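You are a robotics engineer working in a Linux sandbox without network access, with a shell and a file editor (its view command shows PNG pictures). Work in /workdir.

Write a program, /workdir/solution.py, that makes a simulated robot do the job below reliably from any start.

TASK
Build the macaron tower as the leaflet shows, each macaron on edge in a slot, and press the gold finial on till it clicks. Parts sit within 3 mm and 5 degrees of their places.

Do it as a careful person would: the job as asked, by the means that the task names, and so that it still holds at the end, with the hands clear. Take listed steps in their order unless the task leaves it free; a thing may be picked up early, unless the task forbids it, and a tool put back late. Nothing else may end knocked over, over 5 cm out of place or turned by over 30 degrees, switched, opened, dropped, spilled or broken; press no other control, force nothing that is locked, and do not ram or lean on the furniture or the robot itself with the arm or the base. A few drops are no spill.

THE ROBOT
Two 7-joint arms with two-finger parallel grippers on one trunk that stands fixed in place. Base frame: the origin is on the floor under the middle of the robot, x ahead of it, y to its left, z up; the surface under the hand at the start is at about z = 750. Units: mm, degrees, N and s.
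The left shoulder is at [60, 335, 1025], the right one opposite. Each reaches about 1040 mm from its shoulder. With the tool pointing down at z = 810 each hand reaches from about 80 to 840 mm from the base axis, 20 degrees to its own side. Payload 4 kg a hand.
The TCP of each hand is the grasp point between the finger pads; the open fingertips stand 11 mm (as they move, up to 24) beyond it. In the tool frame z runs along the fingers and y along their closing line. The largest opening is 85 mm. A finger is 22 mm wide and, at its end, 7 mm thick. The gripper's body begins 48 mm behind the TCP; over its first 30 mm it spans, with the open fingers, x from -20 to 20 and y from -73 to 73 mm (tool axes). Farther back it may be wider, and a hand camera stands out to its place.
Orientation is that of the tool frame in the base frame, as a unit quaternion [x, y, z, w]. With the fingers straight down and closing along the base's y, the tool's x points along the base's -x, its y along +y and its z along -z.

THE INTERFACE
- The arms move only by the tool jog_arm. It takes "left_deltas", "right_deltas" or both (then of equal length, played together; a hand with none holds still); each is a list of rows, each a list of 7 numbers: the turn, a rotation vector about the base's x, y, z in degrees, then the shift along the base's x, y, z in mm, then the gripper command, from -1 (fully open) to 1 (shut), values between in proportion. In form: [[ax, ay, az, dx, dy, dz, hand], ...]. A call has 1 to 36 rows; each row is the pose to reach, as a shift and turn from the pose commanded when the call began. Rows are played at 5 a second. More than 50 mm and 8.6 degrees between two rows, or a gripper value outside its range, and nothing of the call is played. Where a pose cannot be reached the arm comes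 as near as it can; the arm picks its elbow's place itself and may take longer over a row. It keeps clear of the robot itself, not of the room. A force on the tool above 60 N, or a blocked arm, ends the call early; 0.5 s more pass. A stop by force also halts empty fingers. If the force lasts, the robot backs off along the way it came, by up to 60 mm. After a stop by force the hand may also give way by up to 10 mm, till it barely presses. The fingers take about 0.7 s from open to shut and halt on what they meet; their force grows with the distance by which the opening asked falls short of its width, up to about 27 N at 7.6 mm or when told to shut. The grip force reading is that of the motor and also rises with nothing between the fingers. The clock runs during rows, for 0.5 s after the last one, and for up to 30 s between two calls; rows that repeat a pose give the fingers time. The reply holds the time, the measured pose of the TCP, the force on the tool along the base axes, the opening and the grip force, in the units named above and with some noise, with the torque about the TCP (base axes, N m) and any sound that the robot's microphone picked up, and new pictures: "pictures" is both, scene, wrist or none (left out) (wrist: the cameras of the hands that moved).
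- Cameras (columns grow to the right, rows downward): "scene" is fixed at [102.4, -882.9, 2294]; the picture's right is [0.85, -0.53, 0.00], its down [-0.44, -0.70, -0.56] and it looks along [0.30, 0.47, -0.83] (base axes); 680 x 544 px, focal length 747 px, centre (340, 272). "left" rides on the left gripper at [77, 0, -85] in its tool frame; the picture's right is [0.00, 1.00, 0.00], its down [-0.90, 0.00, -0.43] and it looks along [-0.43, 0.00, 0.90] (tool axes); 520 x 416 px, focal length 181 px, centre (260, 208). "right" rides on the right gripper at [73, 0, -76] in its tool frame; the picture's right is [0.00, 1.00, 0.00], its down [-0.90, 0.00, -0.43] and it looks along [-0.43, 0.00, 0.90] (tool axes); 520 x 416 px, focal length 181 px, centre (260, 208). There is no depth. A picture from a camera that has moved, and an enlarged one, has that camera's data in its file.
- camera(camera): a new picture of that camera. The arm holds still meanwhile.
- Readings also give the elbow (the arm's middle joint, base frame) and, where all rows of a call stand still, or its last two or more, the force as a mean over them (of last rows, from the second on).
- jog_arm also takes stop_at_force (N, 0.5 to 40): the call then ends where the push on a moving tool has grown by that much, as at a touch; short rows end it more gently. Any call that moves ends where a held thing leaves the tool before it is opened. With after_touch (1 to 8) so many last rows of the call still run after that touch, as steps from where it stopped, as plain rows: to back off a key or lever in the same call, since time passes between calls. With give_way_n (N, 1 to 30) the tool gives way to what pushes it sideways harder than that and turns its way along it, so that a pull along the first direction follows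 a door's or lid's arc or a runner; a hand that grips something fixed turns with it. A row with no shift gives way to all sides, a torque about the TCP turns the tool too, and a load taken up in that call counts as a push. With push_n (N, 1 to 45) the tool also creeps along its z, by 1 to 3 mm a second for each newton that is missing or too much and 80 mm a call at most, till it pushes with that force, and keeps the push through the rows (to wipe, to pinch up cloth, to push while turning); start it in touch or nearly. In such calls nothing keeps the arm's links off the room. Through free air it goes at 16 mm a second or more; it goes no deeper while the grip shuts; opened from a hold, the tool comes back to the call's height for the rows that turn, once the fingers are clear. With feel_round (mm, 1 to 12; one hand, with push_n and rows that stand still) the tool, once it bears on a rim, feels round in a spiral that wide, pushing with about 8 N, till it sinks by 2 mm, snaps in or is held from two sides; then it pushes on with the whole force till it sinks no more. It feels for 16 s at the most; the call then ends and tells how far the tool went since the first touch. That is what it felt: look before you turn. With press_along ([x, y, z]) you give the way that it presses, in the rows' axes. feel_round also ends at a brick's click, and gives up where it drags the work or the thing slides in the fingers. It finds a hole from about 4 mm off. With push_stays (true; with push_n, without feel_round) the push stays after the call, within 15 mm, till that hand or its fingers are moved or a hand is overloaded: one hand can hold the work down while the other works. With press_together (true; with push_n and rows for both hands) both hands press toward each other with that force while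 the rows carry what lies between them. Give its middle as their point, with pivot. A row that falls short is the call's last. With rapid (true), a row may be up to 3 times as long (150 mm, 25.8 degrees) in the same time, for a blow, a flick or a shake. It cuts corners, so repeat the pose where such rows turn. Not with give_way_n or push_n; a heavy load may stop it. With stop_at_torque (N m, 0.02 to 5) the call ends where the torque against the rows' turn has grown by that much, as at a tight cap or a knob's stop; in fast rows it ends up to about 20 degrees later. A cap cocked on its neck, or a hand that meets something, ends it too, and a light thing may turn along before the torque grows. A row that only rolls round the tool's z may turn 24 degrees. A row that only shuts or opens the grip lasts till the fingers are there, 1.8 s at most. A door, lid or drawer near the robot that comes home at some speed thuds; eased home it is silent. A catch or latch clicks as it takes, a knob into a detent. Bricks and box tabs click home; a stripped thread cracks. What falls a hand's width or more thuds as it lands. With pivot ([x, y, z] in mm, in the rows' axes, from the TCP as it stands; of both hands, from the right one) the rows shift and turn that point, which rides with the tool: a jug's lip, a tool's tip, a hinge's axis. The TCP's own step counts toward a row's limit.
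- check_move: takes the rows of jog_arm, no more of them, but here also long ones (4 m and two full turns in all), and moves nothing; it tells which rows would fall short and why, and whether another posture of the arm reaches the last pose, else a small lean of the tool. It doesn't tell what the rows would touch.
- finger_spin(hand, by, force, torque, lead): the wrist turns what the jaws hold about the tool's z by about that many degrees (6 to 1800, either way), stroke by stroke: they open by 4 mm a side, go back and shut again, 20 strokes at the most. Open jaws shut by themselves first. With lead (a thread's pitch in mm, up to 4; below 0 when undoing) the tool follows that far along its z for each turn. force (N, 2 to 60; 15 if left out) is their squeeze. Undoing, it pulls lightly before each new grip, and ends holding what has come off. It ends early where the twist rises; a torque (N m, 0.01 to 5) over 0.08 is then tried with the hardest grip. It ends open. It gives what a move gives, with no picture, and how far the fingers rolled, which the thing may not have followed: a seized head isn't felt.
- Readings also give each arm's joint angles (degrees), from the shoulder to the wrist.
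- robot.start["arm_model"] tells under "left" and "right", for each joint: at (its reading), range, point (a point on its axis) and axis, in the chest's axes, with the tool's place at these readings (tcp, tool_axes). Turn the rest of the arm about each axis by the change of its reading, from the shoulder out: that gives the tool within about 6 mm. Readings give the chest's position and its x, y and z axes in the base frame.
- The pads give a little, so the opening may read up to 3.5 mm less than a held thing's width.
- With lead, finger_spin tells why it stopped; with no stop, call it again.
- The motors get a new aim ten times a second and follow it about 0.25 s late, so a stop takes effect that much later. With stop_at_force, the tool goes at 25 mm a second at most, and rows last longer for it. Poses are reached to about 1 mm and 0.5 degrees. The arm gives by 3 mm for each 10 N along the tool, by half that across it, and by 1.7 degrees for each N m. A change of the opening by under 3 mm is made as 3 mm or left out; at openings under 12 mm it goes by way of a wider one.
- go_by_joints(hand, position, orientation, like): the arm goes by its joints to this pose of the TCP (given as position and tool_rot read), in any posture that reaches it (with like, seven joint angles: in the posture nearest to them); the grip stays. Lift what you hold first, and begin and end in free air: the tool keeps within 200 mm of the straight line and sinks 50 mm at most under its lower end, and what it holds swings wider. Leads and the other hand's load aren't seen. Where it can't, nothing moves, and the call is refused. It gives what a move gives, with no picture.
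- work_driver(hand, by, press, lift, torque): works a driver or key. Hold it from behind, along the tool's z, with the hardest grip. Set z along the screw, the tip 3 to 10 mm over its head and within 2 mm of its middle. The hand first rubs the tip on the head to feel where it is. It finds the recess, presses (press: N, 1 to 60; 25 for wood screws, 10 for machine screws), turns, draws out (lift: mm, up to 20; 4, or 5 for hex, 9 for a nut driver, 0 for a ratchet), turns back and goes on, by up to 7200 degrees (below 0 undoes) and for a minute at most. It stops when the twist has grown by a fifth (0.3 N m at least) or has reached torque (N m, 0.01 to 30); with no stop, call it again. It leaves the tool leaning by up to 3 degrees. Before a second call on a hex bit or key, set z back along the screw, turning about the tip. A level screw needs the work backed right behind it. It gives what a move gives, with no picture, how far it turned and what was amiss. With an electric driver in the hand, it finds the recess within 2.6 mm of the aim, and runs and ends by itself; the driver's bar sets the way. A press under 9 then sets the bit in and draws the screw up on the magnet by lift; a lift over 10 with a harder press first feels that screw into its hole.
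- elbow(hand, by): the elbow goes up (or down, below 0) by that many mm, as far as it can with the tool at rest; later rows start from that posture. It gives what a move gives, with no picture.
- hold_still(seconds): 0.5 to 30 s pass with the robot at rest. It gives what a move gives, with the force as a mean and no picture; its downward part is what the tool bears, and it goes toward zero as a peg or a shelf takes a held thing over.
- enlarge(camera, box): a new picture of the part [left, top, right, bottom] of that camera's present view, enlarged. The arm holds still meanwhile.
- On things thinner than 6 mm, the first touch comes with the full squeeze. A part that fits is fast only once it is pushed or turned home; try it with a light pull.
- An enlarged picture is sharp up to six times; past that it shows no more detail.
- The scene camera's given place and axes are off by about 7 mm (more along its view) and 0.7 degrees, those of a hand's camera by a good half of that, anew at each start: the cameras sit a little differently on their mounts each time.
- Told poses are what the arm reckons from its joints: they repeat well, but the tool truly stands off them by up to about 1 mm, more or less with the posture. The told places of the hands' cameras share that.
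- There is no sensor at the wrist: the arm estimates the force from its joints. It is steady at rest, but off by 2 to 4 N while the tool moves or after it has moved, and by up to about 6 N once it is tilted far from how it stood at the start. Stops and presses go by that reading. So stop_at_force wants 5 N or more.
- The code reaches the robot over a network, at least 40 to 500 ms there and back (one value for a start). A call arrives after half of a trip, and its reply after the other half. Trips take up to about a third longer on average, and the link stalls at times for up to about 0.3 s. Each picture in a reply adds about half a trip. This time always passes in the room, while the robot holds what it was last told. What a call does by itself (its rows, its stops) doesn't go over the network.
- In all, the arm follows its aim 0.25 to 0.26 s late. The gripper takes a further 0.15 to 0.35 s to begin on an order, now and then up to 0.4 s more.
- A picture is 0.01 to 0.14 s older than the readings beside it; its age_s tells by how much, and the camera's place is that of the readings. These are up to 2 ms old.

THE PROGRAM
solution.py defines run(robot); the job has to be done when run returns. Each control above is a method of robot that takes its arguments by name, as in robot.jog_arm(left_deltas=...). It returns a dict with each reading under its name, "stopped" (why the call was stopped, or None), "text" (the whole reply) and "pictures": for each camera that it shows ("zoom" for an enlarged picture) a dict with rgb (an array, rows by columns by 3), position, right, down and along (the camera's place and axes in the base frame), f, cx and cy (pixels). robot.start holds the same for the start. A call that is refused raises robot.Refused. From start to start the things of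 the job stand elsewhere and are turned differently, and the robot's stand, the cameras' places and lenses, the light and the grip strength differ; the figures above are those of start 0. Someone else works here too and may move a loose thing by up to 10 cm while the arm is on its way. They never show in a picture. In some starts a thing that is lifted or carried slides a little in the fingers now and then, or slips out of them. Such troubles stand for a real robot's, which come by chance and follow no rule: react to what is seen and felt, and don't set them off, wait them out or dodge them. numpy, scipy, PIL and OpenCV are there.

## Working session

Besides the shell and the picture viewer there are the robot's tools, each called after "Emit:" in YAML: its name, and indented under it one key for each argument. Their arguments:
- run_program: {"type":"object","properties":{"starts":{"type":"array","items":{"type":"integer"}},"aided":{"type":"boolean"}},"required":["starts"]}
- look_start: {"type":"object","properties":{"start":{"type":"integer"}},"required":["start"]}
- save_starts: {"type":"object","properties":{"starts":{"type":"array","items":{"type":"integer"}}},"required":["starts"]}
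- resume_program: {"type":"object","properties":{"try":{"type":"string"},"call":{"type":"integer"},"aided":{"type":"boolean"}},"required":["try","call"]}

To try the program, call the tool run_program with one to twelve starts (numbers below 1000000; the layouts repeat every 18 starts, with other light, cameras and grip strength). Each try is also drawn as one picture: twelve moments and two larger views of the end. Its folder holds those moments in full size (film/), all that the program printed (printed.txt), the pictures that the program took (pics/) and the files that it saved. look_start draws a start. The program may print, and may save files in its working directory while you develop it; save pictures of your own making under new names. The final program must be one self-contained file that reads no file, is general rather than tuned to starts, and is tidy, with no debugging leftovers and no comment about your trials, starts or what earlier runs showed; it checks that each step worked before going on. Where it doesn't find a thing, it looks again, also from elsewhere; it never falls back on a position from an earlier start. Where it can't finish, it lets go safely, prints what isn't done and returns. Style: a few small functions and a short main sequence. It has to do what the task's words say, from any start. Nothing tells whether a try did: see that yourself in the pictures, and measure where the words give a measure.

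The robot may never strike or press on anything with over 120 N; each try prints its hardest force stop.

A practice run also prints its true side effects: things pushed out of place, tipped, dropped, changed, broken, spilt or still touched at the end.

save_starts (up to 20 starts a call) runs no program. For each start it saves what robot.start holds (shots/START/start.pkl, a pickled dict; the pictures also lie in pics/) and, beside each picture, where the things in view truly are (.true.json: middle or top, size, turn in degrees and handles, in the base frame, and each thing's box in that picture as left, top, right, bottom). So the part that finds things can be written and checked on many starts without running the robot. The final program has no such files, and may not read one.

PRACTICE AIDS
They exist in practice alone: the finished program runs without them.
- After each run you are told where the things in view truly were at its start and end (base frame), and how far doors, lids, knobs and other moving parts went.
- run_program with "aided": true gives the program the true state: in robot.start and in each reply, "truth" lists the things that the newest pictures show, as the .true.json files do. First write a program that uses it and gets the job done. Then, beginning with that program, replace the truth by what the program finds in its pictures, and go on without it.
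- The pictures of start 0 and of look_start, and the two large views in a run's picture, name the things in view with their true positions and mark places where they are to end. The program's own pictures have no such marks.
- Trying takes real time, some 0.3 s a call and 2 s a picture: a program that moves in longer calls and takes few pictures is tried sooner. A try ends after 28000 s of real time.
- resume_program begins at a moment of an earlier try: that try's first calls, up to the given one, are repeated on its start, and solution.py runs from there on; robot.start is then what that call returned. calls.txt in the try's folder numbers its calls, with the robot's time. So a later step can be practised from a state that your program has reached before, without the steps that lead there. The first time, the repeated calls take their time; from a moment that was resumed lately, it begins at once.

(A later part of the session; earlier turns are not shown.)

```bash
cd /workdir && sed -n 800,1200p solution.py
```

```text
def take_stock(job, arm, aslant):
    """Adds what the arm's camera shows to the loose parts."""
    def known():
        return np.array([part.grip_point() for part in job.tower + job.loose])
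    wide = arm.look()
    job.racks += find_racks(wide)
    for kind in (LARGE, SMALL):
        part = job.missing(kind) and find_plate(arm, wide, kind, TABLE + kind.stances[0][1] - kind.grip, aslant=aslant)
        if part:
            job.loose.append(part)
    for colour in ("purple", "teal", "white", "gold"):
        for point in blobs(wide, colour)[:10]:
            pixels_apart = np.linalg.norm(wide.project(known()) - wide.project(point), axis=1)
            apart = pixels_apart * wide.depth(known()) / wide.focal
            if apart.min() > 20 and any(job.missing(kind) for kind in LEAFLET if kind.colour == colour):
                part = identify(job, arm, wide, colour, point, aslant)
                if part and job.missing(part.kind) and np.linalg.norm(known() - part.grip_point(), axis=1).min() > 22:
                    job.loose.append(part)


def survey(job):
    """Finds the loose parts afresh. While some are missing, it searches from more lookouts and for tumbled ones."""
    job.loose, job.racks = [], []
    for lookouts, aslant in (LOOKOUTS[:2], False), (LOOKOUTS, True):
        for arm in job.arms:
            for x, y, heading in lookouts:
                if not aslant or any(job.missing(kind) for kind in LEAFLET):
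                    job.go(arm, pointing(arm.mirror * [x, y, TABLE + 320], heading * arm.mirror[1]))
                    take_stock(job, arm, aslant)


def look_closer(job, part):
    """Corrects the pose of a loose part from as near as the hand can safely come."""
    point = part.grip_point()
    arm = job.arms[int(point[1] < 0)]
    pose = arm.within_reach(pointing(point + [-45, 0, 100], 0))
    job.go(arm, shift(max(30 - job.relief().headroom(pose, arm.gap), 0) * Z) @ pose)
    found = identify(job, arm, arm.look(), part.kind.colour, point, aslant=True)
    if found:
        part.kind, part.pose = found.kind, found.pose


def find_base(job, arm):
    """Takes the table's colour as grey, then finds the base."""
    for x, y, heading in LOOKOUTS:
        job.go(arm, pointing(arm.mirror * [x, y - 60, TABLE + 320], heading * arm.mirror[1]))
        arm.grey = np.ones(3, np.float32)
        wide = arm.look()
        pixels = wide.project(box((400, 850), (-400, 400), (TABLE, TABLE), 10))
        columns, rows = np.int32(pixels[wide.sample("clear", pixels) > .5]).T
        arm.grey = np.median(wide.rgb[rows, columns], 0)
        base = find_plate(arm, arm.view(arm.picture), BASE, TABLE + BASE.stances[0][1] - BASE.grip, 20)
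        if base:
            return base
    raise Trouble("the base is not to be seen")


def calibrate(job, arm):
    """Works out how the camera sits on the hand by looking at the base from several sides.
    Gives the base, with its x at the slot that faces the robot."""
    base, sights = find_base(job, arm), []
    middle = resting(BASE, BASE.stances[0], base.pose[:3, 3], 0)[:3, 3]
    bearing = twist(X, (middle - arm.shoulder) * [1, 1, 0], Z)
    for heading, tilt, lean, seen_at in CALIBRATION:
        attitude = turn(Z, bearing) @ turn(Y, -tilt) @ pointing([0, 0, 0], heading * arm.mirror[1], lean)
        job.go(arm, shift(middle) @ attitude @ shift(-np.array(seen_at)))
        found = find_plate(arm, arm.look(), BASE, middle[2], 20)
        if not found or np.linalg.norm(found.pose[:2, 3] - base.pose[:2, 3]) > 30:
            raise Trouble("the base is no longer where it was")
        view = arm.look_at(found)
        matched = match(view, BASE, found.pose, 2)
        on_ring = [column[matched[0][:, 2] == 0] for column in matched]
        sights.append((view, view.pose, shift(middle) @ turn(Z, twist(X, found.pose[:3, 0], Z)), on_ring))

    def errors(by):
        for view, mount, _, _ in sights:
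            view.pose = mount @ nudged(np.eye(4), by[:6])
        return np.concatenate([misses(view, shift(by[6:]) @ pose, matched) for view, _, pose, matched in sights])
    by = np.zeros(9)
    for tolerance in (10, 3, 1):
        by = solve(errors, by, (20, 20, 20, 3, 3, 3, 30, 30, .01), tolerance)
    if np.mean(abs(errors(by)) < 1.5) < .8:
        raise Trouble("the views of the base don't agree")
    arm.eye = arm.eye @ nudged(np.eye(4), by[:6])
    arm.look()
    guess = Part(BASE, shift(middle + by[6:]))
    base, _ = best_fit(arm.look_at(guess), spun(guess), (1, 1, .1, .1, .1, 15))
    return Part(BASE, min(base.pose @ look_alikes(BASE), key=lambda pose: pose[0, 0]))


def seats_for(job, kind):
    """Where parts of this kind belong, in the top plate's frame. The tiers' first slots line up with the base's."""
    top = job.top_plate()
    if kind in MACARONS:
        return slot_frames(top.kind) @ shift(SEAT * Z) @ turn(X, 90)
    if kind.slots:
        return [shift(STOREY * Z) @ turn(Z, -job.skew())]
    return [shift(HUB * Z)]


def free_seats(job, kind):
    return [seat for seat in seats_for(job, kind) if not job.part_in(seat)]


def check_seat(job, arm, kind, seat):
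    """Adds a part to the tower if the arm's last picture shows it well set in this seat; tells whether it does."""
    goal = job.top_plate().pose @ seat
    found, share = best_fit(arm.look_at(Part(kind, goal)), spun(Part(kind, goal)), JUST_SET)
    tolerance = 13 if kind.colour == "gold" else 5  # gloss blurs an outline
    upright = dot(found.pose[:3, 2], goal[:3, 2]) > np.cos(np.radians(tolerance))
    clear = share > (.75 if kind.slots else .48)  # the ring of the plate below looks much like a tier's
    well_set = clear and upright and np.linalg.norm(found.grip_point() - apply(goal, kind.grip * Z)) < 5
    if well_set:
        job.tower.append(Part(kind, goal @ turn(Z, twist(goal[:3, 0], found.pose[:3, 0], Z) if kind.slots else 0)))
    return well_set


def review_tower(job):
    """Looks whether the next part has come to sit in its seat after all, and whether a macaron has left one."""
    middle = job.top_plate().pose[:3, 3]
    arm = job.arms[int(middle[1] < 0)]
    job.go(arm, pointing(middle + 220 * Z, -90 * arm.mirror[1]))
    arm.look()
    for kind in job.to_do()[:1]:
        for seat in free_seats(job, kind):
            check_seat(job, arm, kind, seat)
    check_tower(job, arm)
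    for seat in seats_for(job, PURPLE):
        part = job.part_in(seat)
        if part:
            job.tower.remove(part)
            check_seat(job, arm, part.kind, seat)


def check_tower(job, arm):
    """Measures the top plate anew and lets the rest of the tower follow it; tells whether it was where expected."""
    top, wide = job.top_plate(), arm.look()
    laden = replace(top.kind, slots=[part and part.kind for part in map(job.part_in, seats_for(job, PURPLE))])
    pose, share = fit(arm.look_at(top), laden, top.pose, (3, 3, .3, .1, .1, 2))
    if share < .42:
        found = find_plate(arm, wide, laden, top.pose[2, 3], heading=twist(X, top.pose[:3, 0], Z))
        if not found:
            raise Trouble("the tower is not where it was")
        pose = found.pose
    moved, slid = pose @ inverse(top.pose), shift((pose - top.pose)[:3, 3])
    for level, part in enumerate(job.tower):
        part.pose = (moved if share < .42 or level >= job.tower.index(top) else slid) @ part.pose
    return share >= .42


# ---------------------------------------------------------------- moving the parts

ASIDES = np.r_[[[0, 0, 0]], circle(2, 0, 4), circle(3.3, 0, 8)[1::2]]  # where to try when a part does not go in


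def table_poses(job, kind, stance):
    """Poses at a free spot from which a part is easily taken again."""
    spot = job.relief().free_spot(70 + kind.ring / 2)
    spins = look_alikes(kind)[::1 if kind.slots else 2]
    return np.vstack([resting(kind, stance, spot, heading) @ spins for heading in range(120, 241, 20)])


def choose(job, kind, seats):
    """Shares the parts out among the seats and plans the easiest move; failing that, a move to a better spot."""
    relief, parts = job.relief(), [part for part in job.loose if part.kind is kind]
    in_the_way = [part for part in parts if np.linalg.norm((part.pose - job.tower[0].pose)[:2, 3]) < BASE.ring]
    parts = in_the_way or parts
    def best(part, goals):
        return min((plan_move(arm, part, goals, relief) for arm in job.arms), key=lambda plan: plan.cost)
    plans = [[best(part, job.top_plate().pose @ seat @ look_alikes(kind)) for seat in seats] for part in parts]
    costs = np.reshape([[min(plan.cost, 1e3) for plan in row] for row in plans], (len(parts), len(seats)))
    for row, seat in sorted(zip(*linear_sum_assignment(costs)), key=lambda pair: costs[pair]):
        if np.isfinite(plans[row][seat].cost):
            plans[row][seat].seat = seat
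            return plans[row][seat]
    for margin_spent in (0, 3):
        relief.heights -= margin_spent
        for stance, part in product(kind.stances, parts):
            plan = best(part, table_poses(job, kind, stance))
            if np.isfinite(plan.cost):
                return plan
    raise Trouble(f"the {kind.name} is out of {'reach' if parts else 'sight'}")


def lower(arm, tool, force=8):
    """Feels its way down to a tool pose; gives how far above it the hand was stopped."""
    if not arm.jog(shift(17 * Z) @ tool, stop_at_force=9):
        arm.jog(tool, step=2, stop_at_force=force)
    return arm.pose[2, 3] - tool[2, 3]


def lift(job, arm, part):
    """Lifts a part that the fingers have shut on; one that lies under a tier is drawn out first."""
    points = np.vstack(part.bodies())
    nearest = np.linalg.norm(points[:, :2] - job.tower[0].pose[:2, 3], axis=1).min()
    if any(other.pose[2, 3] > points[:, 2].max() and nearest < other.kind.ring + 4 for other in job.tower):
        outward = unit((part.grip_point() - job.tower[0].pose[:3, 3]) * [1, 1, 0])
        arm.jog(shift(10 * Z + (LARGE.ring + 10 - nearest) * outward) @ arm.pose, step=6)
    arm.jog(shift(45 * Z) @ arm.pose, step=12)


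def pick(job, plan):
    """Takes a part, and tells whether it did: one that is turned otherwise than thought is left for a new plan."""
    arm, part, kind = plan.arm, plan.part, plan.part.kind
    job.go(arm, shift(20 * Z) @ part.pose @ plan.grasp @ shift((-110 if kind.slots else -55) * Z))
    arm.fingers(plan.width + SLACK)
    arm.look()
    found, share = locate(arm.look_at(part), spun(part), aslant=True)
    if share < .5:
        raise Trouble(f"the {kind.name} is not where it was")
    surprise, part.pose = offset(part.pose, found.pose), found.pose
    if np.linalg.norm(surprise[3:]) > 15:
        return False
    arm.jog(shift(40 * Z) @ part.pose @ plan.grasp)
    if lower(arm, part.pose @ plan.grasp) > 2.5:
        raise Trouble(f"the fingers met something on the way to the {kind.name}")
    if not arm.grip(kind, plan.width):
        arm.fingers(plan.width + SLACK)
        raise Trouble(f"the fingers missed the {kind.name}")
    job.loose.remove(part)
    job.taken.append(part)
    arm.held = Part(kind, inverse(arm.pose) @ part.pose)
    lift(job, arm, part)
    arm.check_grip()
    return True


def let_go(arm):
    arm.held = None
    arm.fingers(arm.gap + SLACK - 2)
    arm.jog(shift(45 * Z) @ arm.pose, step=12)


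def put_on_table(job, arm):
    """Sets the held part down at a free spot: in a stance that suits it, or else as it hangs in the fingers."""
    kind, relief = arm.held.kind, job.relief()
    for stance in kind.stances:
        goals = table_poses(job, kind, stance)
        index = plan_delivery(arm, goals, relief)
        if index is not None:
            goal = goals[index]
            break
    else:
        hanging = Part(kind, pointing(goals[0, :3, 3], 0) @ arm.held.pose)
        goal = shift((TABLE - np.vstack(hanging.bodies())[:, 2].min()) * Z) @ hanging.pose
    job.go(arm, shift(60 * Z) @ goal @ inverse(arm.held.pose))
    if not arm.check_grip():
        return put_on_table(job, arm)
    lower(arm, goal @ inverse(arm.held.pose))
    let_go(arm)
    job.loose.append(Part(kind, goal))


def tower_outlook(job, tool, kind):
    """A pose, turned like this one, from which the camera sees the top plate past a held part."""
    pose = frame(tool[:3, :3], job.top_plate().pose[:3, 3]) @ shift([-125, 0, -180] if kind.slots else [-45, 0, -150])
    return raised(pose, tool[2, 3] + 50)


def press_home(job):
    """Presses the finial down with the shut fingertips until it clicks."""
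    top = apply(job.top_plate().pose, (HUB + FINIAL.grip + FINIAL.width / 2) * Z)
    tools = [pointing(top, heading, lean) @ shift([min(lean, 9), 0, -finger_tip(0)])
             for heading in range(-90, 91, 15) for lean in (0, 10, 20, 30, 40)]
    arm, tool = min(((arm, tool) for arm in job.arms for tool in tools), key=lambda pair: effort(*pair))
    job.go(arm, shift(35 * Z) @ tool)
    arm.fingers(0)
    if abs(lower(arm, shift(-8 * Z) @ tool) - 9) > 6:
        raise Trouble("the finial is not where it was")
    for force in (18, 26, 34, 42):
        if not any(arm.clicked for arm in job.arms):
            arm.stay(8, push_n=force, press_along=[0, 0, -1])
    arm.jog(shift(45 * Z) @ arm.pose)
    if not any(arm.clicked for arm in job.arms):
        raise Trouble("the finial did not click")
    job.finished = True


def straighten(job, arm):
    """Turns the top tier back into line, with the macaron that is held in one of its slots as a handle."""
    top, angle = job.top_plate(), np.clip(-job.skew(), -12, 12)
    play = np.degrees(np.copysign(PLAY, angle) / top.kind.slot_radius)
    too_far, in_line = top.pose @ turn(Z, [angle + play, angle]) @ inverse(top.pose)
    for tool in too_far @ arm.pose, in_line @ arm.pose:
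        arm.jog(tool, step=1)
    for part in job.tower[job.tower.index(top):]:
        part.pose = in_line @ part.pose


def put_on_tower(job, arm, seat):
    """Sets the held part into a seat; tells whether the arm could do so the way it holds the part."""
    kind = arm.held.kind
    index = plan_delivery(arm, job.top_plate().pose @ seat @ look_alikes(kind), job.relief())
    if index is None:
        return False
    def tool():
        return job.top_plate().pose @ seat @ look_alikes(kind)[index] @ inverse(arm.held.pose)
    job.go(arm, tower_outlook(job, tool(), kind))
    if not (check_tower(job, arm) and arm.check_grip()):
        return put_on_tower(job, arm, seat)
    arm.jog(arm.within_reach(shift((50 if kind in MACARONS else 28) * Z) @ tool()))
    for aside in ASIDES:
        arm.jog(shift(28 * Z) @ tool())
        if not arm.check_grip():
            return put_on_tower(job, arm, seat)
        spare = np.clip(1.5 - job.relief().headroom(tool(), arm.gap), 1, kind.drop + 2) if kind.drop else -.5
        went_in = lower(arm, shift(aside + spare * Z) @ tool(), 8 if kind in MACARONS else 14) < 3
        if went_in and (kind is not FINIAL or arm.check_grip()):  # its ball may turn and let it slide past the peg
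            if kind in MACARONS and abs(job.skew()) > 2.5:
                straighten(job, arm)
            outlook = tower_outlook(job, arm.pose, PURPLE)
            let_go(arm)
            arm.jog(arm.within_reach(shift(30 * Z) @ outlook))
            arm.look()
            if not check_seat(job, arm, kind, seat) or kind in MACARONS and not check_tower(job, arm):
                raise Trouble(f"the {kind.name} is not in its place")
            return True
        arm.jog(shift(20 * Z) @ arm.pose)
    return False


def add_part(job, kind):
    """Fills a free seat with a part of this kind, if need be by way of the table and a new grip."""
    seats = free_seats(job, kind)
    for _ in range(5):
        plan = choose(job, kind, seats)
        if pick(job, plan):
            if put_on_tower(job, plan.arm, seats[plan.seat]):
                return
            put_on_table(job, plan.arm)
    raise Trouble(f"the {kind.name} does not go in")


def next_step(job):
    last = job.tower[-1].kind
    if abs(job.skew()) > 3.3 and job.resets < 4 and last not in [COLUMN, FINIAL, *job.to_do()]:
        job.loose.append(job.tower.pop())  # a tier that sits askew, or else its last macaron, is set once more
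        job.resets += 1
    if job.to_do():
        add_part(job, job.to_do()[0])
    else:
        press_home(job)


def empty_hands(job):
    for arm in job.arms:
        if arm.held:
            put_on_table(job, arm)
        elif arm.squeeze > IDLE and arm.opening:
            let_go(arm)


def start_afresh(job):
    """Puts down what the hands hold and looks at everything again."""
    empty_hands(job)
    review_tower(job)
    survey(job)
    for part in job.loose:
        if part.kind in job.to_do()[:1] and not part.kind.slots:
            look_closer(job, part)


def persist(job, step, *arguments):
    """Does a step, and after a mishap does it over."""
    for attempt in range(7):
        try:
            if attempt and step is next_step:
                start_afresh(job)
            return step(job, *arguments)
        except (Trouble, job.refusal) as trouble:
            print(f"Trying again: {trouble}.")
            reason = trouble
    raise Trouble(reason)


def run(robot):
    job = Job(robot)
    try:
        for arm in job.arms:
            job.tower = [persist(job, calibrate, arm)]
        persist(job, survey)
        while not job.finished:
            persist(job, next_step)
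        print("The tower is built.")
    except Trouble as trouble:
        left = [f"set the {kind.name}" for kind in job.to_do()] + ["press the finial home"]
        print(f"Stopped: {trouble}. Not done: {', '.join(left)}.")
    try:
        persist(job, empty_hands)
        for arm in job.arms:
            persist(job, Job.park, arm)
    except Trouble as trouble:
        print(f"The hands are not clear: {trouble}.")
```

```bash
cd /workdir && cat dev/sq.py | head -40; cat tmp/m42.py; ls runs | tail -20
```

```text
import sys,glob,re,collections
H=collections.Counter(); rows=[]
for d in sorted(sum([glob.glob(f'/workdir/runs/{a}*') for a in sys.argv[1:]],[])):
    mac=False;mx=0;ml=''
    for l in open(d+'/log.txt'):
        if 'CHOOSE' in l or 'TROUBLE' in l or 'built' in l:
            if mac: H[int(mx)]+=1
            if mac and mx>5.5: rows.append((d[-11:],re.sub(' +',' ',ml)[:110].strip()))
            mac='macaron' in l and 'CHOOSE' in l; mx=0
        m=re.search(r'gap (\S+) (\S+)',l)
        if mac and m and 20<float(m.group(1))<43 and float(m.group(2))>mx: mx=float(m.group(2)); ml=l
print(sorted(H.items()))
for r in rows: print(*r)
import numpy as np
# base, large, small, finial, purple, teal, white : x,y,turn (from the end lists of run 042)
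R={100:((722,45,-94),(723,45,-93),(723,45,-92),(723,45),[(775,1,-39),(697,-18,68),(704,112,-76),(782,84,32),(653,50,-3)],[(667,48,-3),(726,99,87),(719,-9,87)],[(744,81,57),(741,11,-62),(682,47,-2)]),
101:((696,36,-92),(697,36,-90),(697,37,29),None,[(627,39,-2),(672,-28,70),(750,-5,-38),(754,75,33),(677,102,-74)],[(696,-19,89),(749,37,0),(698,92,-91),(641,36,0)],[(656,37,-1),(716,3,-61),(718,70,59)]),
102:((662,-8,102),(662,-8,-113),(663,-8,-114),(663,-8),[(598,20,-24),(615,-60,48),(696,-67,-60)],[(641,-56,67),(613,12,-23),(710,-29,-23)],[(668,-49,-84),(627,7,-23),(694,15,36)]),
103:((723,44,-94),(724,43,-94),(725,43,147),(725,43),[(707,111,-76),(784,82,32),(654,48,-4)],[(669,48,-4),(728,98,86)],[(684,46,-3),(744,7,-63),(747,79,57)]),
104:((689,98,-92),(689,98,-92),(690,98,148),(690,98),[(619,100,-1),(746,137,34),(743,56,-38),(664,31,70),(670,165,-74)],[(687,43,87),(742,95,-2),(691,151,-92),(634,101,-2)],[(707,64,-62),(651,100,-2),(711,132,57)]),
105:((604,-4,-89),(604,-4,-89),(605,-4,-90),(605,-4),[(581,63,-72),(584,-71,74),(534,-5,1)],[(603,48,-89),(550,-5,0),(605,-57,91)],[(624,29,60),(626,-40,-60),(566,-4,0)]),
106:((634,98,-179),(635,98,73),(636,98,-108),(636,98),[(677,41,-53),(594,42,55),(702,121,18),(569,119,-17),(633,169,-89)],[(620,48,73),(688,83,-17),(582,115,-17),(650,149,73)],[(644,61,-78),(597,110,-17),(665,124,43)]),
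107:((620,-69,-97),(621,-70,-97),(622,-69,-96),(622,-69),[(607,-2,-79),(551,-60,-7),(682,-35,29),(590,-133,65)],[(627,-17,-97),(568,-64,-7),(675,-76,-6)],[(646,-36,53),(637,-105,-66),(581,-65,-5)]),
108:((640,-13,-80),(640,-14,-80),(641,-14,-79),(641,-14),[(570,-26,10),(629,-82,82),(607,48,-62)],[(650,-66,100),(588,-24,10),(631,38,-79)],[(655,25,71),(667,-45,-49),(603,-21,11)]),
109:((510,-61,-98),(511,-61,-8),(511,-61,142),(511,-61),[(571,-29,28),(480,-125,65),(439,-52,-7),(560,-107,-44),(498,7,-80)],[(503,-116,82),(456,-54,-7),(518,-9,-98),(564,-69,-8)],[(536,-28,52),(526,-97,-68),(471,-55,-8)]),
110:((690,49,-176),(690,48,-15),(690,48,138),None,[(735,-5,-51),(653,-9,58),(623,66,-14),(754,75,21),(685,118,-87)],[(704,102,75),(639,61,-15),(741,35,-15),(678,-3,75)],[(717,78,47),(702,11,-72)]),
111:((625,-61,93),(625,-61,-122),(626,-62,117),(626,-62),[(565,-24,-33),(693,-57,3),(650,-125,-69),(570,-107,40),(642,5,-105)],[(654,-17,58),(581,-33,-32),(671,-89,-33),(597,-106,58)],[(660,-44,27),(594,-41,-33),(624,-101,87)])}
w=lambda a,m:(a+m/2)%m-m/2
for s,(B,L,S,F,P,T,W) in R.items():
    d=[];a=[];db=[]
    front=min((B[2]-90+72*k for k in range(5)),key=lambda t:np.cos(np.radians(t)))
    for pl,ms,n,r in((B,P,5,70),(L,T,4,54),(S,W,3,40)):
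        for x,y,t in ms:
            for store,c,y0 in((d,pl,pl[2]-90),(db,B,front)):
                k=round(w(np.degrees(np.arctan2(y-pl[1],x-pl[0]))-y0,360)/(360/n)); an=y0+k*360/n
                store.append(np.hypot(x-c[0]-r*np.cos(np.radians(an)),y-c[1]-r*np.sin(np.radians(an))))
            a.append(abs(w(t-an,180)))
    print(s,'macaron vs own slot %.1f  vs base %.1f  turn %.0f'%(max(d),max(db),max(a)),'| tiers off axis',[round(np.hypot(p[0]-B[0],p[1]-B[1]),1) for p in(L,S)],'turn',w(L[2]-90-front,90),w(S[2]-90-front,120))
047_start188
047_start189
047_start190
047_start191
048_start10064
048_start11075
048_start12086
048_start192
048_start193
048_start194
048_start195
048_start196
048_start197
048_start7031
048_start8042
048_start9053
049_start16
049_start2
049_start7
049_start9
```

```bash
cd /workdir && python3 dev/sq.py 049; cp solution.py tmp/final_v27.py
```

```text
[(0, 1), (1, 3), (2, 25), (3, 24)]
```

Emit:
run_program:
  starts: [360,361,362,363,364,365,366,367,368,369,370,371]

```text
start 360: the program ran to its end; ended at 1012 s after 799 calls; force stops 0; side effects: none; picture: runs/050_start360/film.png
truly, at the start (base frame, mm): tower base middle [640.0, -13.0, 773.0], turned -80.0 degrees; tower column middle [435.0, 233.0, 776.0], turned -134.0 degrees; large tier middle [768.0, 252.0, 768.0], turned -90.0 degrees; tower column middle [521.0, -397.0, 776.0], turned -154.0 degrees; small tier middle [753.0, -338.0, 768.0], turned -76.0 degrees; purple macaron middle [559.0, 274.0, 780.0], turned 3.0 degrees; purple macaron middle [483.0, -258.0, 780.0], turned 11.0 degrees; purple macaron middle [639.0, 162.0, 780.0], turned 3.0 degrees; purple macaron middle [545.0, -187.0, 780.0], turned 11.0 degrees; purple macaron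 middle [565.0, 158.0, 780.0], turned 3.0 degrees; teal macaron middle [556.0, -244.0, 780.0], turned 11.0 degrees; teal macaron middle [562.0, 216.0, 780.0], turned 3.0 degrees; teal macaron middle [633.0, 278.0, 780.0], turned 3.0 degrees; teal macaron middle [494.0, -315.0, 780.0], turned 11.0 degrees; white macaron middle [473.0, -201.0, 780.0], turned 11.0 degrees; white macaron middle [636.0, 220.0, 780.0], turned 3.0 degrees
truly, at the end (base frame, mm): tower base middle [640.0, -13.0, 773.0], turned -80.0 degrees; tower column middle [640.0, -14.0, 874.0], turned -41.0 degrees; large tier middle [640.0, -14.0, 842.0], turned -79.0 degrees; tower column middle [640.0, -14.0, 810.0], turned -115.0 degrees; small tier middle [640.0, -14.0, 906.0], turned -81.0 degrees; purple macaron middle [571.0, -26.0, 784.0], turned 9.0 degrees; purple macaron middle [630.0, -83.0, 784.0], turned 82.0 degrees; purple macaron middle [701.0, -44.0, 784.0], turned -26.0 degrees; teal macaron middle [650.0, -66.0, 848.0], turned 101.0 degrees; teal macaron middle [588.0, -23.0, 848.0], turned 11.0 degrees; teal macaron middle [630.0, 38.0, 848.0], turned -79.0 degrees; teal macaron middle [691.0, -4.0, 848.0], turned 10.0 degrees; white macaron middle [655.0, 23.0, 912.0], turned 70.0 degrees; white macaron middle [664.0, -44.0, 912.0], turned -51.0 degrees; white macaron middle [602.0, -20.0, 912.0], turned 9.0 degrees; tower finial middle [640.0, -14.0, 941.0], turned -113.0 degrees
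The tower is built.

start 361: the program ran to its end; ended at 1081 s after 786 calls; force stops 0; side effects: none; picture: runs/050_start361/film.png
truly, at the start (base frame, mm): tower base middle [510.0, -61.0, 773.0], turned -98.0 degrees; tower column middle [471.0, 127.0, 776.0], turned -66.0 degrees; large tier middle [834.0, 288.0, 768.0], turned 123.0 degrees; tower column middle [409.0, -442.0, 776.0], turned 105.0 degrees; small tier middle [745.0, -240.0, 768.0], turned 100.0 degrees; purple macaron middle [551.0, 210.0, 780.0], turned 9.0 degrees; purple macaron middle [481.0, -307.0, 780.0], turned 20.0 degrees; purple macaron middle [641.0, 107.0, 780.0], turned 9.0 degrees; purple macaron middle [531.0, -227.0, 780.0], turned 20.0 degrees; purple macaron middle [568.0, 95.0, 780.0], turned 9.0 degrees; teal macaron middle [550.0, -281.0, 780.0], turned 20.0 degrees; teal macaron middle [560.0, 153.0, 780.0], turned 9.0 degrees; teal macaron middle [624.0, 221.0, 780.0], turned 9.0 degrees; teal macaron middle [501.0, -361.0, 780.0], turned 20.0 degrees; white macaron middle [461.0, -252.0, 780.0], turned 20.0 degrees; white macaron middle [633.0, 164.0, 780.0], turned 9.0 degrees
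truly, at the end (base frame, mm): tower base middle [510.0, -61.0, 773.0], turned -98.0 degrees; large tier middle [510.0, -60.0, 842.0], turned -6.0 degrees; small tier middle [511.0, -60.0, 906.0], turned 144.0 degrees; purple macaron middle [560.0, -108.0, 784.0], turned -44.0 degrees; purple macaron middle [439.0, -51.0, 784.0], turned -8.0 degrees; purple macaron middle [480.0, -125.0, 784.0], turned 66.0 degrees; teal macaron middle [564.0, -66.0, 848.0], turned -7.0 degrees; teal macaron middle [455.0, -54.0, 848.0], turned -6.0 degrees; teal macaron middle [505.0, -113.0, 848.0], turned 84.0 degrees; white macaron middle [470.0, -56.0, 912.0], turned -6.0 degrees; white macaron middle [527.0, -96.0, 912.0], turned -65.0 degrees; white macaron middle [535.0, -27.0, 912.0], turned 56.0 degrees; tower finial middle [511.0, -60.0, 941.0], turned -70.0 degrees; macaron rack middle [516.0, -295.0, 763.0], turned -70.0 degrees; macaron rack middle [596.0, 158.0, 763.0], turned -81.0 degrees
The tower is built.

start 362: the program ran to its end; ended at 1464 s after 1085 calls; force stops 0; side effects: none; picture: runs/050_start362/film.png
truly, at the start (base frame, mm): tower base middle [690.0, 49.0, 773.0], turned -176.0 degrees; tower column middle [523.0, 388.0, 776.0], turned 75.0 degrees; large tier middle [833.0, 389.0, 768.0], turned 18.0 degrees; tower column middle [402.0, -264.0, 776.0], turned -7.0 degrees; small tier middle [854.0, -261.0, 768.0], turned 154.0 degrees; purple macaron middle [553.0, 318.0, 780.0], turned 0.0 degrees; purple macaron middle [557.0, -190.0, 780.0], turned -33.0 degrees; purple macaron middle [627.0, 202.0, 780.0], turned 0.0 degrees; purple macaron middle [650.0, -181.0, 780.0], turned -33.0 degrees; purple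 macaron middle [553.0, 202.0, 780.0], turned 0.0 degrees; teal macaron middle [619.0, -229.0, 780.0], turned -33.0 degrees; teal macaron middle [553.0, 260.0, 780.0], turned 0.0 degrees; teal macaron middle [627.0, 318.0, 780.0], turned 0.0 degrees; teal macaron middle [525.0, -238.0, 780.0], turned -33.0 degrees; white macaron middle [588.0, -141.0, 780.0], turned -33.0 degrees; white macaron middle [627.0, 260.0, 780.0], turned 0.0 degrees
truly, at the end (base frame, mm): tower base middle [690.0, 49.0, 773.0], turned -176.0 degrees; tower column middle [690.0, 49.0, 811.0], turned -17.0 degrees; large tier middle [691.0, 49.0, 842.0], turned -14.0 degrees; small tier middle [854.0, -261.0, 768.0], turned 154.0 degrees; purple macaron middle [734.0, -3.0, 784.0], turned -50.0 degrees; purple macaron middle [654.0, -9.0, 784.0], turned 58.0 degrees; purple macaron middle [623.0, 65.0, 784.0], turned -14.0 degrees; purple macaron middle [754.0, 74.0, 784.0], turned 22.0 degrees; purple macaron middle [686.0, 117.0, 784.0], turned -86.0 degrees; teal macaron middle [703.0, 103.0, 848.0], turned 76.0 degrees; teal macaron middle [742.0, 36.0, 848.0], turned -14.0 degrees; teal macaron middle [639.0, 61.0, 848.0], turned -14.0 degrees; teal macaron middle [678.0, -5.0, 848.0], turned 76.0 degrees; white macaron middle [588.0, -141.0, 780.0], turned -33.0 degrees; white macaron middle [627.0, 260.0, 780.0], turned 0.0 degrees; white macaron middle [588.0, -279.0, 780.0], turned -33.0 degrees
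Trying again: the column slipped out of the fingers.
Trying again: the column slipped out of the fingers.
Trying again: the column is out of sight.
Trying again: the column is out of sight.
Trying again: the column is out of sight.
Trying again: the column is out of sight.
Trying again: the column is out of sight.
Stopped: the column is out of sight. Not done: set the column, set the small tier, set the white macaron, set the white macaron, set the white macaron, set the finial, press the finial home.

start 363: the program ran to its end; ended at 902 s after 810 calls; force stops 0; side effects: none; picture: runs/050_start363/film.png
truly, at the start (base frame, mm): tower base middle [625.0, -61.0, 773.0], turned 93.0 degrees; tower column middle [508.0, 101.0, 776.0], turned 44.0 degrees; large tier middle [876.0, 292.0, 768.0], turned -11.0 degrees; tower column middle [502.0, -448.0, 776.0], turned -142.0 degrees; small tier middle [684.0, -271.0, 768.0], turned 75.0 degrees; purple macaron middle [598.0, 213.0, 780.0], turned -3.0 degrees; purple macaron middle [456.0, -290.0, 780.0], turned 4.0 degrees; purple macaron middle [667.0, 94.0, 780.0], turned -3.0 degrees; purple macaron middle [526.0, -227.0, 780.0], turned 4.0 degrees; purple macaron middle [593.0, 97.0, 780.0], turned -3.0 degrees; teal macaron middle [530.0, -284.0, 780.0], turned 4.0 degrees; teal macaron middle [595.0, 155.0, 780.0], turned -3.0 degrees; teal macaron middle [672.0, 209.0, 780.0], turned -3.0 degrees; teal macaron middle [461.0, -348.0, 780.0], turned 4.0 degrees; white macaron middle [452.0, -232.0, 780.0], turned 4.0 degrees; white macaron middle [669.0, 151.0, 780.0], turned -3.0 degrees
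truly, at the end (base frame, mm): tower base middle [625.0, -61.0, 773.0], turned 93.0 degrees; tower column middle [626.0, -61.0, 874.0], turned -2.0 degrees; large tier middle [625.0, -61.0, 842.0], turned -124.0 degrees; tower column middle [625.0, -61.0, 810.0], turned -142.0 degrees; small tier middle [626.0, -60.0, 906.0], turned 118.0 degrees; purple macaron middle [565.0, -24.0, 784.0], turned -33.0 degrees; purple macaron middle [693.0, -57.0, 784.0], turned 3.0 degrees; purple macaron middle [643.0, 6.0, 784.0], turned -105.0 degrees; purple macaron middle [571.0, -104.0, 784.0], turned 39.0 degrees; purple macaron middle [650.0, -125.0, 784.0], turned -69.0 degrees; teal macaron middle [595.0, -106.0, 848.0], turned 55.0 degrees; teal macaron middle [669.0, -90.0, 848.0], turned -34.0 degrees; teal macaron middle [581.0, -31.0, 848.0], turned -34.0 degrees; teal macaron middle [655.0, -17.0, 848.0], turned 56.0 degrees; white macaron middle [625.0, -99.0, 912.0], turned 88.0 degrees; white macaron middle [593.0, -40.0, 912.0], turned -32.0 degrees
The tower is built.

start 364: the program ran to its end; ended at 1178 s after 912 calls; force stops 0; side effects: none; picture: runs/050_start364/film.png
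truly, at the start (base frame, mm): tower base middle [574.0, -3.0, 773.0], turned -100.0 degrees; tower column middle [739.0, 282.0, 776.0], turned -176.0 degrees; large tier middle [815.0, 93.0, 768.0], turned -79.0 degrees; tower column middle [676.0, -419.0, 776.0], turned 96.0 degrees; small tier middle [798.0, -327.0, 768.0], turned -75.0 degrees; purple macaron middle [594.0, 298.0, 780.0], turned -7.0 degrees; purple macaron middle [566.0, -221.0, 780.0], turned -2.0 degrees; purple macaron middle [653.0, 174.0, 780.0], turned -7.0 degrees; purple macaron middle [642.0, -165.0, 780.0], turned -2.0 degrees; purple macaron middle [580.0, 183.0, 780.0], turned -7.0 degrees; teal macaron middle [640.0, -223.0, 780.0], turned -2.0 degrees; teal macaron middle [587.0, 241.0, 780.0], turned -7.0 degrees; teal macaron middle [668.0, 289.0, 780.0], turned -7.0 degrees; teal macaron middle [564.0, -278.0, 780.0], turned -2.0 degrees; white macaron middle [568.0, -163.0, 780.0], turned -2.0 degrees; white macaron middle [660.0, 231.0, 780.0], turned -7.0 degrees
truly, at the end (base frame, mm): tower base middle [574.0, -3.0, 773.0], turned -100.0 degrees; large tier middle [575.0, -4.0, 842.0], turned 167.0 degrees; small tier middle [575.0, -3.0, 906.0], turned 19.0 degrees; purple macaron middle [505.0, 10.0, 784.0], turned -10.0 degrees; purple macaron middle [541.0, -64.0, 784.0], turned 62.0 degrees; purple macaron middle [622.0, -54.0, 784.0], turned -45.0 degrees; purple macaron middle [565.0, 67.0, 784.0], turned -82.0 degrees; teal macaron middle [562.0, -57.0, 848.0], turned 77.0 degrees; teal macaron middle [522.0, 8.0, 848.0], turned -12.0 degrees; teal macaron middle [629.0, -16.0, 848.0], turned -13.0 degrees; white macaron middle [602.0, 28.0, 912.0], turned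 49.0 degrees; white macaron middle [589.0, -42.0, 912.0], turned -71.0 degrees; white macaron middle [536.0, 4.0, 912.0], turned -11.0 degrees; tower finial middle [575.0, -3.0, 941.0], turned -107.0 degrees; macaron rack middle [603.0, -222.0, 763.0], turned -92.0 degrees; macaron rack middle [624.0, 236.0, 763.0], turned -97.0 degrees
Trying again: the fingers missed the large tier.
The tower is built.

start 365: the program ran to its end; ended at 1266 s after 920 calls; force stops 0; side effects: none; picture: runs/050_start365/film.png
truly, at the start (base frame, mm): tower base middle [649.0, 0.0, 773.0], turned -86.0 degrees; tower column middle [478.0, 115.0, 776.0], turned 92.0 degrees; large tier middle [807.0, 357.0, 768.0], turned 156.0 degrees; tower column middle [727.0, -179.0, 776.0], turned -166.0 degrees; small tier middle [774.0, -359.0, 768.0], turned 1.0 degrees; purple macaron middle [569.0, 290.0, 780.0], turned -10.0 degrees; purple macaron middle [464.0, -243.0, 780.0], turned 18.0 degrees; purple macaron middle [621.0, 163.0, 780.0], turned -10.0 degrees; purple macaron middle [516.0, -165.0, 780.0], turned 18.0 degrees; purple macaron middle [548.0, 176.0, 780.0], turned -10.0 degrees; teal macaron middle [534.0, -221.0, 780.0], turned 18.0 degrees; teal macaron middle [558.0, 233.0, 780.0], turned -10.0 degrees; teal macaron middle [642.0, 277.0, 780.0], turned -10.0 degrees; teal macaron middle [481.0, -298.0, 780.0], turned 18.0 degrees; white macaron middle [446.0, -188.0, 780.0], turned 18.0 degrees; white macaron middle [631.0, 220.0, 780.0], turned -10.0 degrees
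truly, at the end (base frame, mm): tower base middle [649.0, 0.0, 773.0], turned -86.0 degrees; tower column middle [650.0, 0.0, 874.0], turned 37.0 degrees; large tier middle [650.0, 0.0, 842.0], turned 93.0 degrees; tower column middle [649.0, 0.0, 810.0], turned -145.0 degrees; small tier middle [650.0, 0.0, 906.0], turned 34.0 degrees; purple macaron middle [579.0, -4.0, 784.0], turned 3.0 degrees; purple macaron middle [624.0, 64.0, 784.0], turned -68.0 degrees; purple macaron middle [632.0, -66.0, 784.0], turned 76.0 degrees; purple macaron middle [707.0, -36.0, 784.0], turned -32.0 degrees; teal macaron middle [652.0, -53.0, 848.0], turned 93.0 degrees; teal macaron middle [647.0, 52.0, 848.0], turned -87.0 degrees; teal macaron middle [597.0, -3.0, 848.0], turned 3.0 degrees; teal macaron middle [703.0, 2.0, 848.0], turned 4.0 degrees; white macaron middle [667.0, 36.0, 912.0], turned 64.0 degrees; white macaron middle [674.0, -34.0, 912.0], turned -56.0 degrees; white macaron middle [612.0, -3.0, 912.0], turned 4.0 degrees
Trying again: the large tier slipped out of the fingers.
Trying again: the large tier slipped out of the fingers.
The tower is built.

start 366: the program ran to its end; ended at 957 s after 802 calls; force stops 0; side effects: none; picture: runs/050_start366/film.png
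truly, at the start (base frame, mm): tower base middle [654.0, 44.0, 773.0], turned -91.0 degrees; tower column middle [480.0, 49.0, 776.0], turned -98.0 degrees; large tier middle [778.0, 384.0, 768.0], turned 99.0 degrees; tower column middle [386.0, -331.0, 776.0], turned -59.0 degrees; small tier middle [740.0, -155.0, 768.0], turned -94.0 degrees; purple macaron middle [480.0, 328.0, 780.0], turned -18.0 degrees; purple macaron middle [499.0, -172.0, 780.0], turned -4.0 degrees; purple macaron middle [514.0, 195.0, 780.0], turned -18.0 degrees; purple macaron middle [577.0, -119.0, 780.0], turned -4.0 degrees; purple macaron middle [444.0, 218.0, 780.0], turned -18.0 degrees; teal macaron middle [573.0, -177.0, 780.0], turned -4.0 degrees; teal macaron middle [462.0, 273.0, 780.0], turned -18.0 degrees; teal macaron middle [550.0, 305.0, 780.0], turned -18.0 degrees; teal macaron middle [495.0, -230.0, 780.0], turned -4.0 degrees; white macaron middle [503.0, -114.0, 780.0], turned -4.0 degrees; white macaron middle [532.0, 250.0, 780.0], turned -18.0 degrees
truly, at the end (base frame, mm): tower base middle [654.0, 44.0, 773.0], turned -91.0 degrees; large tier middle [654.0, 44.0, 842.0], turned 89.0 degrees; small tier middle [655.0, 45.0, 906.0], turned -89.0 degrees; purple macaron middle [584.0, 45.0, 784.0], turned 0.0 degrees; purple macaron middle [634.0, 111.0, 784.0], turned -72.0 degrees; purple macaron middle [632.0, -21.0, 784.0], turned 71.0 degrees; teal macaron middle [602.0, 44.0, 848.0], turned -1.0 degrees; teal macaron middle [655.0, 97.0, 848.0], turned -91.0 degrees; teal macaron middle [654.0, -11.0, 848.0], turned 90.0 degrees; white macaron middle [616.0, 45.0, 912.0], turned 1.0 degrees; white macaron middle [675.0, 12.0, 912.0], turned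 -59.0 degrees; white macaron middle [674.0, 79.0, 912.0], turned 60.0 degrees; tower finial middle [655.0, 45.0, 941.0], turned -1.0 degrees; macaron rack middle [497.0, 262.0, 763.0], turned -108.0 degrees; macaron rack middle [536.0, -174.0, 763.0], turned -94.0 degrees
The tower is built.

start 367: the program ran to its end; ended at 940 s after 836 calls; force stops 0; side effects: none; picture: runs/050_start367/film.png
truly, at the start (base frame, mm): tower base middle [612.0, -49.0, 773.0], turned -89.0 degrees; tower column middle [528.0, 335.0, 776.0], turned -113.0 degrees; large tier middle [801.0, 275.0, 768.0], turned -24.0 degrees; tower column middle [698.0, -550.0, 776.0], turned 13.0 degrees; small tier middle [828.0, -391.0, 768.0], turned -135.0 degrees; purple macaron middle [532.0, 230.0, 780.0], turned -10.0 degrees; purple macaron middle [452.0, -297.0, 780.0], turned 34.0 degrees; purple macaron middle [584.0, 103.0, 780.0], turned -10.0 degrees; purple macaron middle [480.0, -208.0, 780.0], turned 34.0 degrees; purple macaron middle [512.0, 116.0, 780.0], turned -10.0 degrees; teal macaron middle [513.0, -256.0, 780.0], turned 34.0 degrees; teal macaron middle [522.0, 173.0, 780.0], turned -10.0 degrees; teal macaron middle [605.0, 217.0, 780.0], turned -10.0 degrees; teal macaron middle [484.0, -345.0, 780.0], turned 34.0 degrees; white macaron middle [419.0, -249.0, 780.0], turned 34.0 degrees; white macaron middle [595.0, 160.0, 780.0], turned -10.0 degrees
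truly, at the end (base frame, mm): tower base middle [682.0, -68.0, 773.0], turned -91.0 degrees; large tier middle [683.0, -68.0, 842.0], turned -90.0 degrees; small tier middle [683.0, -68.0, 906.0], turned -90.0 degrees; purple macaron middle [613.0, -68.0, 784.0], turned -1.0 degrees; purple macaron middle [660.0, -134.0, 784.0], turned 71.0 degrees; purple macaron middle [737.0, -111.0, 784.0], turned -37.0 degrees; teal macaron middle [683.0, -121.0, 848.0], turned 90.0 degrees; teal macaron middle [683.0, -13.0, 848.0], turned -90.0 degrees; teal macaron middle [630.0, -69.0, 848.0], turned 0.0 degrees; teal macaron middle [735.0, -69.0, 848.0], turned 0.0 degrees; white macaron middle [703.0, -33.0, 912.0], turned 60.0 degrees; white macaron middle [704.0, -103.0, 912.0], turned -60.0 degrees; white macaron middle [644.0, -67.0, 912.0], turned 0.0 degrees; tower finial middle [683.0, -68.0, 941.0], turned -118.0 degrees; macaron rack middle [482.0, -277.0, 763.0], turned -56.0 degrees; macaron rack middle [558.0, 166.0, 763.0], turned -100.0 degrees
Trying again: the base is no longer where it was.
The tower is built.

start 368: the program ran to its end; ended at 1009 s after 841 calls; force stops 0; side effects: none; picture: runs/050_start368/film.png
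truly, at the start (base frame, mm): tower base middle [701.0, 37.0, 773.0], turned 82.0 degrees; tower column middle [410.0, 263.0, 776.0], turned -82.0 degrees; large tier middle [586.0, 476.0, 768.0], turned 12.0 degrees; tower column middle [592.0, -204.0, 776.0], turned -41.0 degrees; small tier middle [884.0, -275.0, 768.0], turned 98.0 degrees; purple macaron middle [536.0, 310.0, 780.0], turned 13.0 degrees; purple macaron middle [453.0, -69.0, 780.0], turned 9.0 degrees; purple macaron middle [635.0, 214.0, 780.0], turned 13.0 degrees; purple macaron middle [517.0, 0.0, 780.0], turned 9.0 degrees; purple macaron middle [563.0, 197.0, 780.0], turned 13.0 degrees; teal macaron middle [526.0, -58.0, 780.0], turned 9.0 degrees; teal macaron middle [550.0, 254.0, 780.0], turned 13.0 degrees; teal macaron middle [608.0, 327.0, 780.0], turned 13.0 degrees; teal macaron middle [462.0, -127.0, 780.0], turned 9.0 degrees; white macaron middle [444.0, -12.0, 780.0], turned 9.0 degrees; white macaron middle [622.0, 271.0, 780.0], turned 13.0 degrees
truly, at the end (base frame, mm): tower base middle [701.0, 37.0, 773.0], turned 82.0 degrees; large tier middle [701.0, 37.0, 842.0], turned -60.0 degrees; small tier middle [702.0, 37.0, 906.0], turned 179.0 degrees; purple macaron middle [651.0, 85.0, 784.0], turned -44.0 degrees; purple macaron middle [732.0, 100.0, 784.0], turned 65.0 degrees; purple macaron middle [713.0, -31.0, 784.0], turned -81.0 degrees; purple macaron middle [640.0, 5.0, 784.0], turned 28.0 degrees; teal macaron middle [747.0, 63.0, 848.0], turned 29.0 degrees; teal macaron middle [728.0, -11.0, 848.0], turned -60.0 degrees; teal macaron middle [674.0, 82.0, 848.0], turned -60.0 degrees; teal macaron middle [655.0, 10.0, 848.0], turned 31.0 degrees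; white macaron middle [736.0, 16.0, 912.0], turned -30.0 degrees; white macaron middle [702.0, 78.0, 912.0], turned -91.0 degrees; white macaron middle [665.0, 17.0, 912.0], turned 29.0 degrees; tower finial middle [702.0, 37.0, 941.0], turned 95.0 degrees; macaron rack middle [586.0, 262.0, 763.0], turned -77.0 degrees
Trying again: the fingers missed the large tier.
The tower is built.

start 369: the program ran to its end; ended at 1109 s after 782 calls; force stops 0; side effects: none; picture: runs/050_start369/film.png
truly, at the start (base frame, mm): tower base middle [595.0, -15.0, 773.0], turned 88.0 degrees; tower column middle [687.0, 387.0, 776.0], turned -25.0 degrees; large tier middle [865.0, 342.0, 768.0], turned -82.0 degrees; tower column middle [489.0, -381.0, 776.0], turned 93.0 degrees; small tier middle [769.0, -319.0, 768.0], turned 5.0 degrees; purple macaron middle [572.0, 286.0, 780.0], turned 4.0 degrees; purple macaron middle [527.0, -257.0, 780.0], turned -5.0 degrees; purple macaron middle [653.0, 175.0, 780.0], turned 4.0 degrees; purple macaron middle [606.0, -207.0, 780.0], turned -5.0 degrees; purple macaron middle [579.0, 170.0, 780.0], turned 4.0 degrees; teal macaron middle [601.0, -264.0, 780.0], turned -5.0 degrees; teal macaron middle [576.0, 228.0, 780.0], turned 4.0 degrees; teal macaron middle [646.0, 291.0, 780.0], turned 4.0 degrees; teal macaron middle [522.0, -315.0, 780.0], turned -5.0 degrees; white macaron middle [533.0, -200.0, 780.0], turned -5.0 degrees; white macaron middle [649.0, 233.0, 780.0], turned 4.0 degrees
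truly, at the end (base frame, mm): tower base middle [595.0, -15.0, 773.0], turned 88.0 degrees; large tier middle [595.0, -15.0, 842.0], turned -148.0 degrees; small tier middle [596.0, -14.0, 906.0], turned 64.0 degrees; purple macaron middle [536.0, -55.0, 784.0], turned 34.0 degrees; purple macaron middle [614.0, -82.0, 784.0], turned 106.0 degrees; purple macaron middle [666.0, -19.0, 784.0], turned -3.0 degrees; teal macaron middle [550.0, -44.0, 848.0], turned 33.0 degrees; teal macaron middle [623.0, -59.0, 848.0], turned -58.0 degrees; white macaron middle [633.0, -32.0, 912.0], turned -26.0 degrees; white macaron middle [593.0, 26.0, 912.0], turned -86.0 degrees; white macaron middle [564.0, -36.0, 912.0], turned 34.0 degrees; tower finial middle [596.0, -14.0, 941.0], turned -73.0 degrees; macaron rack middle [564.0, -262.0, 763.0], turned -96.0 degrees; macaron rack middle [612.0, 231.0, 763.0], turned -86.0 degrees
The tower is built.

start 370: the program ran to its end; ended at 1005 s after 810 calls; force stops 0; side effects: none; picture: runs/050_start370/film.png
truly, at the start (base frame, mm): tower base middle [722.0, 45.0, 773.0], turned -94.0 degrees; tower column middle [639.0, 414.0, 776.0], turned 11.0 degrees; large tier middle [834.0, 386.0, 768.0], turned -86.0 degrees; tower column middle [592.0, -365.0, 776.0], turned -100.0 degrees; small tier middle [850.0, -330.0, 768.0], turned -143.0 degrees; purple macaron middle [554.0, 308.0, 780.0], turned 15.0 degrees; purple macaron middle [554.0, -213.0, 780.0], turned -3.0 degrees; purple macaron middle [655.0, 215.0, 780.0], turned 15.0 degrees; purple macaron middle [630.0, -159.0, 780.0], turned -3.0 degrees; purple macaron middle [584.0, 196.0, 780.0], turned 15.0 degrees; teal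 macaron middle [628.0, -217.0, 780.0], turned -3.0 degrees; teal macaron middle [569.0, 252.0, 780.0], turned 15.0 degrees; teal macaron middle [625.0, 327.0, 780.0], turned 15.0 degrees; teal macaron middle [551.0, -271.0, 780.0], turned -3.0 degrees; white macaron middle [556.0, -155.0, 780.0], turned -3.0 degrees; white macaron middle [640.0, 271.0, 780.0], turned 15.0 degrees
truly, at the end (base frame, mm): tower base middle [722.0, 45.0, 773.0], turned -94.0 degrees; large tier middle [723.0, 46.0, 842.0], turned -93.0 degrees; tower column middle [723.0, 46.0, 874.0], turned 70.0 degrees; small tier middle [723.0, 46.0, 906.0], turned -94.0 degrees; purple macaron middle [776.0, 1.0, 784.0], turned -40.0 degrees; purple macaron middle [782.0, 83.0, 784.0], turned 32.0 degrees; purple macaron middle [654.0, 50.0, 784.0], turned -4.0 degrees; purple macaron middle [696.0, -18.0, 784.0], turned 68.0 degrees; purple macaron middle [705.0, 112.0, 784.0], turned -76.0 degrees; teal macaron middle [667.0, 49.0, 848.0], turned -3.0 degrees; teal macaron middle [725.0, 101.0, 848.0], turned -93.0 degrees; teal macaron middle [776.0, 43.0, 848.0], turned -3.0 degrees; teal macaron middle [720.0, -10.0, 848.0], turned 87.0 degrees; white macaron middle [683.0, 49.0, 912.0], turned -4.0 degrees; white macaron middle [741.0, 12.0, 912.0], turned -64.0 degrees; white macaron middle [746.0, 81.0, 912.0], turned 56.0 degrees
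The tower is built.

start 371: the program ran to its end; ended at 1059 s after 799 calls; force stops 0; side effects: none; picture: runs/050_start371/film.png
truly, at the start (base frame, mm): tower base middle [696.0, 36.0, 773.0], turned -92.0 degrees; tower column middle [815.0, 423.0, 776.0], turned -82.0 degrees; large tier middle [857.0, 292.0, 768.0], turned -89.0 degrees; tower column middle [666.0, -437.0, 776.0], turned 85.0 degrees; small tier middle [867.0, -319.0, 768.0], turned 2.0 degrees; purple macaron middle [644.0, 343.0, 780.0], turned -10.0 degrees; purple macaron middle [653.0, -180.0, 780.0], turned 0.0 degrees; purple macaron middle [697.0, 216.0, 780.0], turned -10.0 degrees; purple macaron middle [727.0, -122.0, 780.0], turned 0.0 degrees; purple macaron middle [624.0, 229.0, 780.0], turned -10.0 degrees; teal macaron middle [727.0, -180.0, 780.0], turned 0.0 degrees; teal macaron middle [634.0, 286.0, 780.0], turned -10.0 degrees; teal macaron middle [717.0, 331.0, 780.0], turned -10.0 degrees; teal macaron middle [653.0, -238.0, 780.0], turned 0.0 degrees; white macaron middle [653.0, -122.0, 780.0], turned 0.0 degrees; white macaron middle [707.0, 273.0, 780.0], turned -10.0 degrees
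truly, at the end (base frame, mm): tower base middle [696.0, 36.0, 773.0], turned -92.0 degrees; large tier middle [697.0, 36.0, 842.0], turned -92.0 degrees; small tier middle [697.0, 36.0, 906.0], turned 28.0 degrees; purple macaron middle [676.0, 102.0, 784.0], turned -74.0 degrees; purple macaron middle [672.0, -28.0, 784.0], turned 70.0 degrees; purple macaron middle [626.0, 39.0, 784.0], turned -2.0 degrees; purple macaron middle [753.0, 75.0, 784.0], turned 32.0 degrees; purple macaron middle [750.0, -6.0, 784.0], turned -38.0 degrees; teal macaron middle [694.0, -19.0, 848.0], turned 88.0 degrees; teal macaron middle [700.0, 91.0, 848.0], turned -92.0 degrees; teal macaron middle [641.0, 38.0, 848.0], turned -2.0 degrees; white macaron middle [656.0, 38.0, 912.0], turned -2.0 degrees; white macaron middle [716.0, 2.0, 912.0], turned -63.0 degrees; white macaron middle [718.0, 69.0, 912.0], turned 58.0 degrees; tower finial middle [697.0, 36.0, 941.0], turned 13.0 degrees; macaron rack middle [670.0, 280.0, 763.0], turned -100.0 degrees
The tower is built.
```

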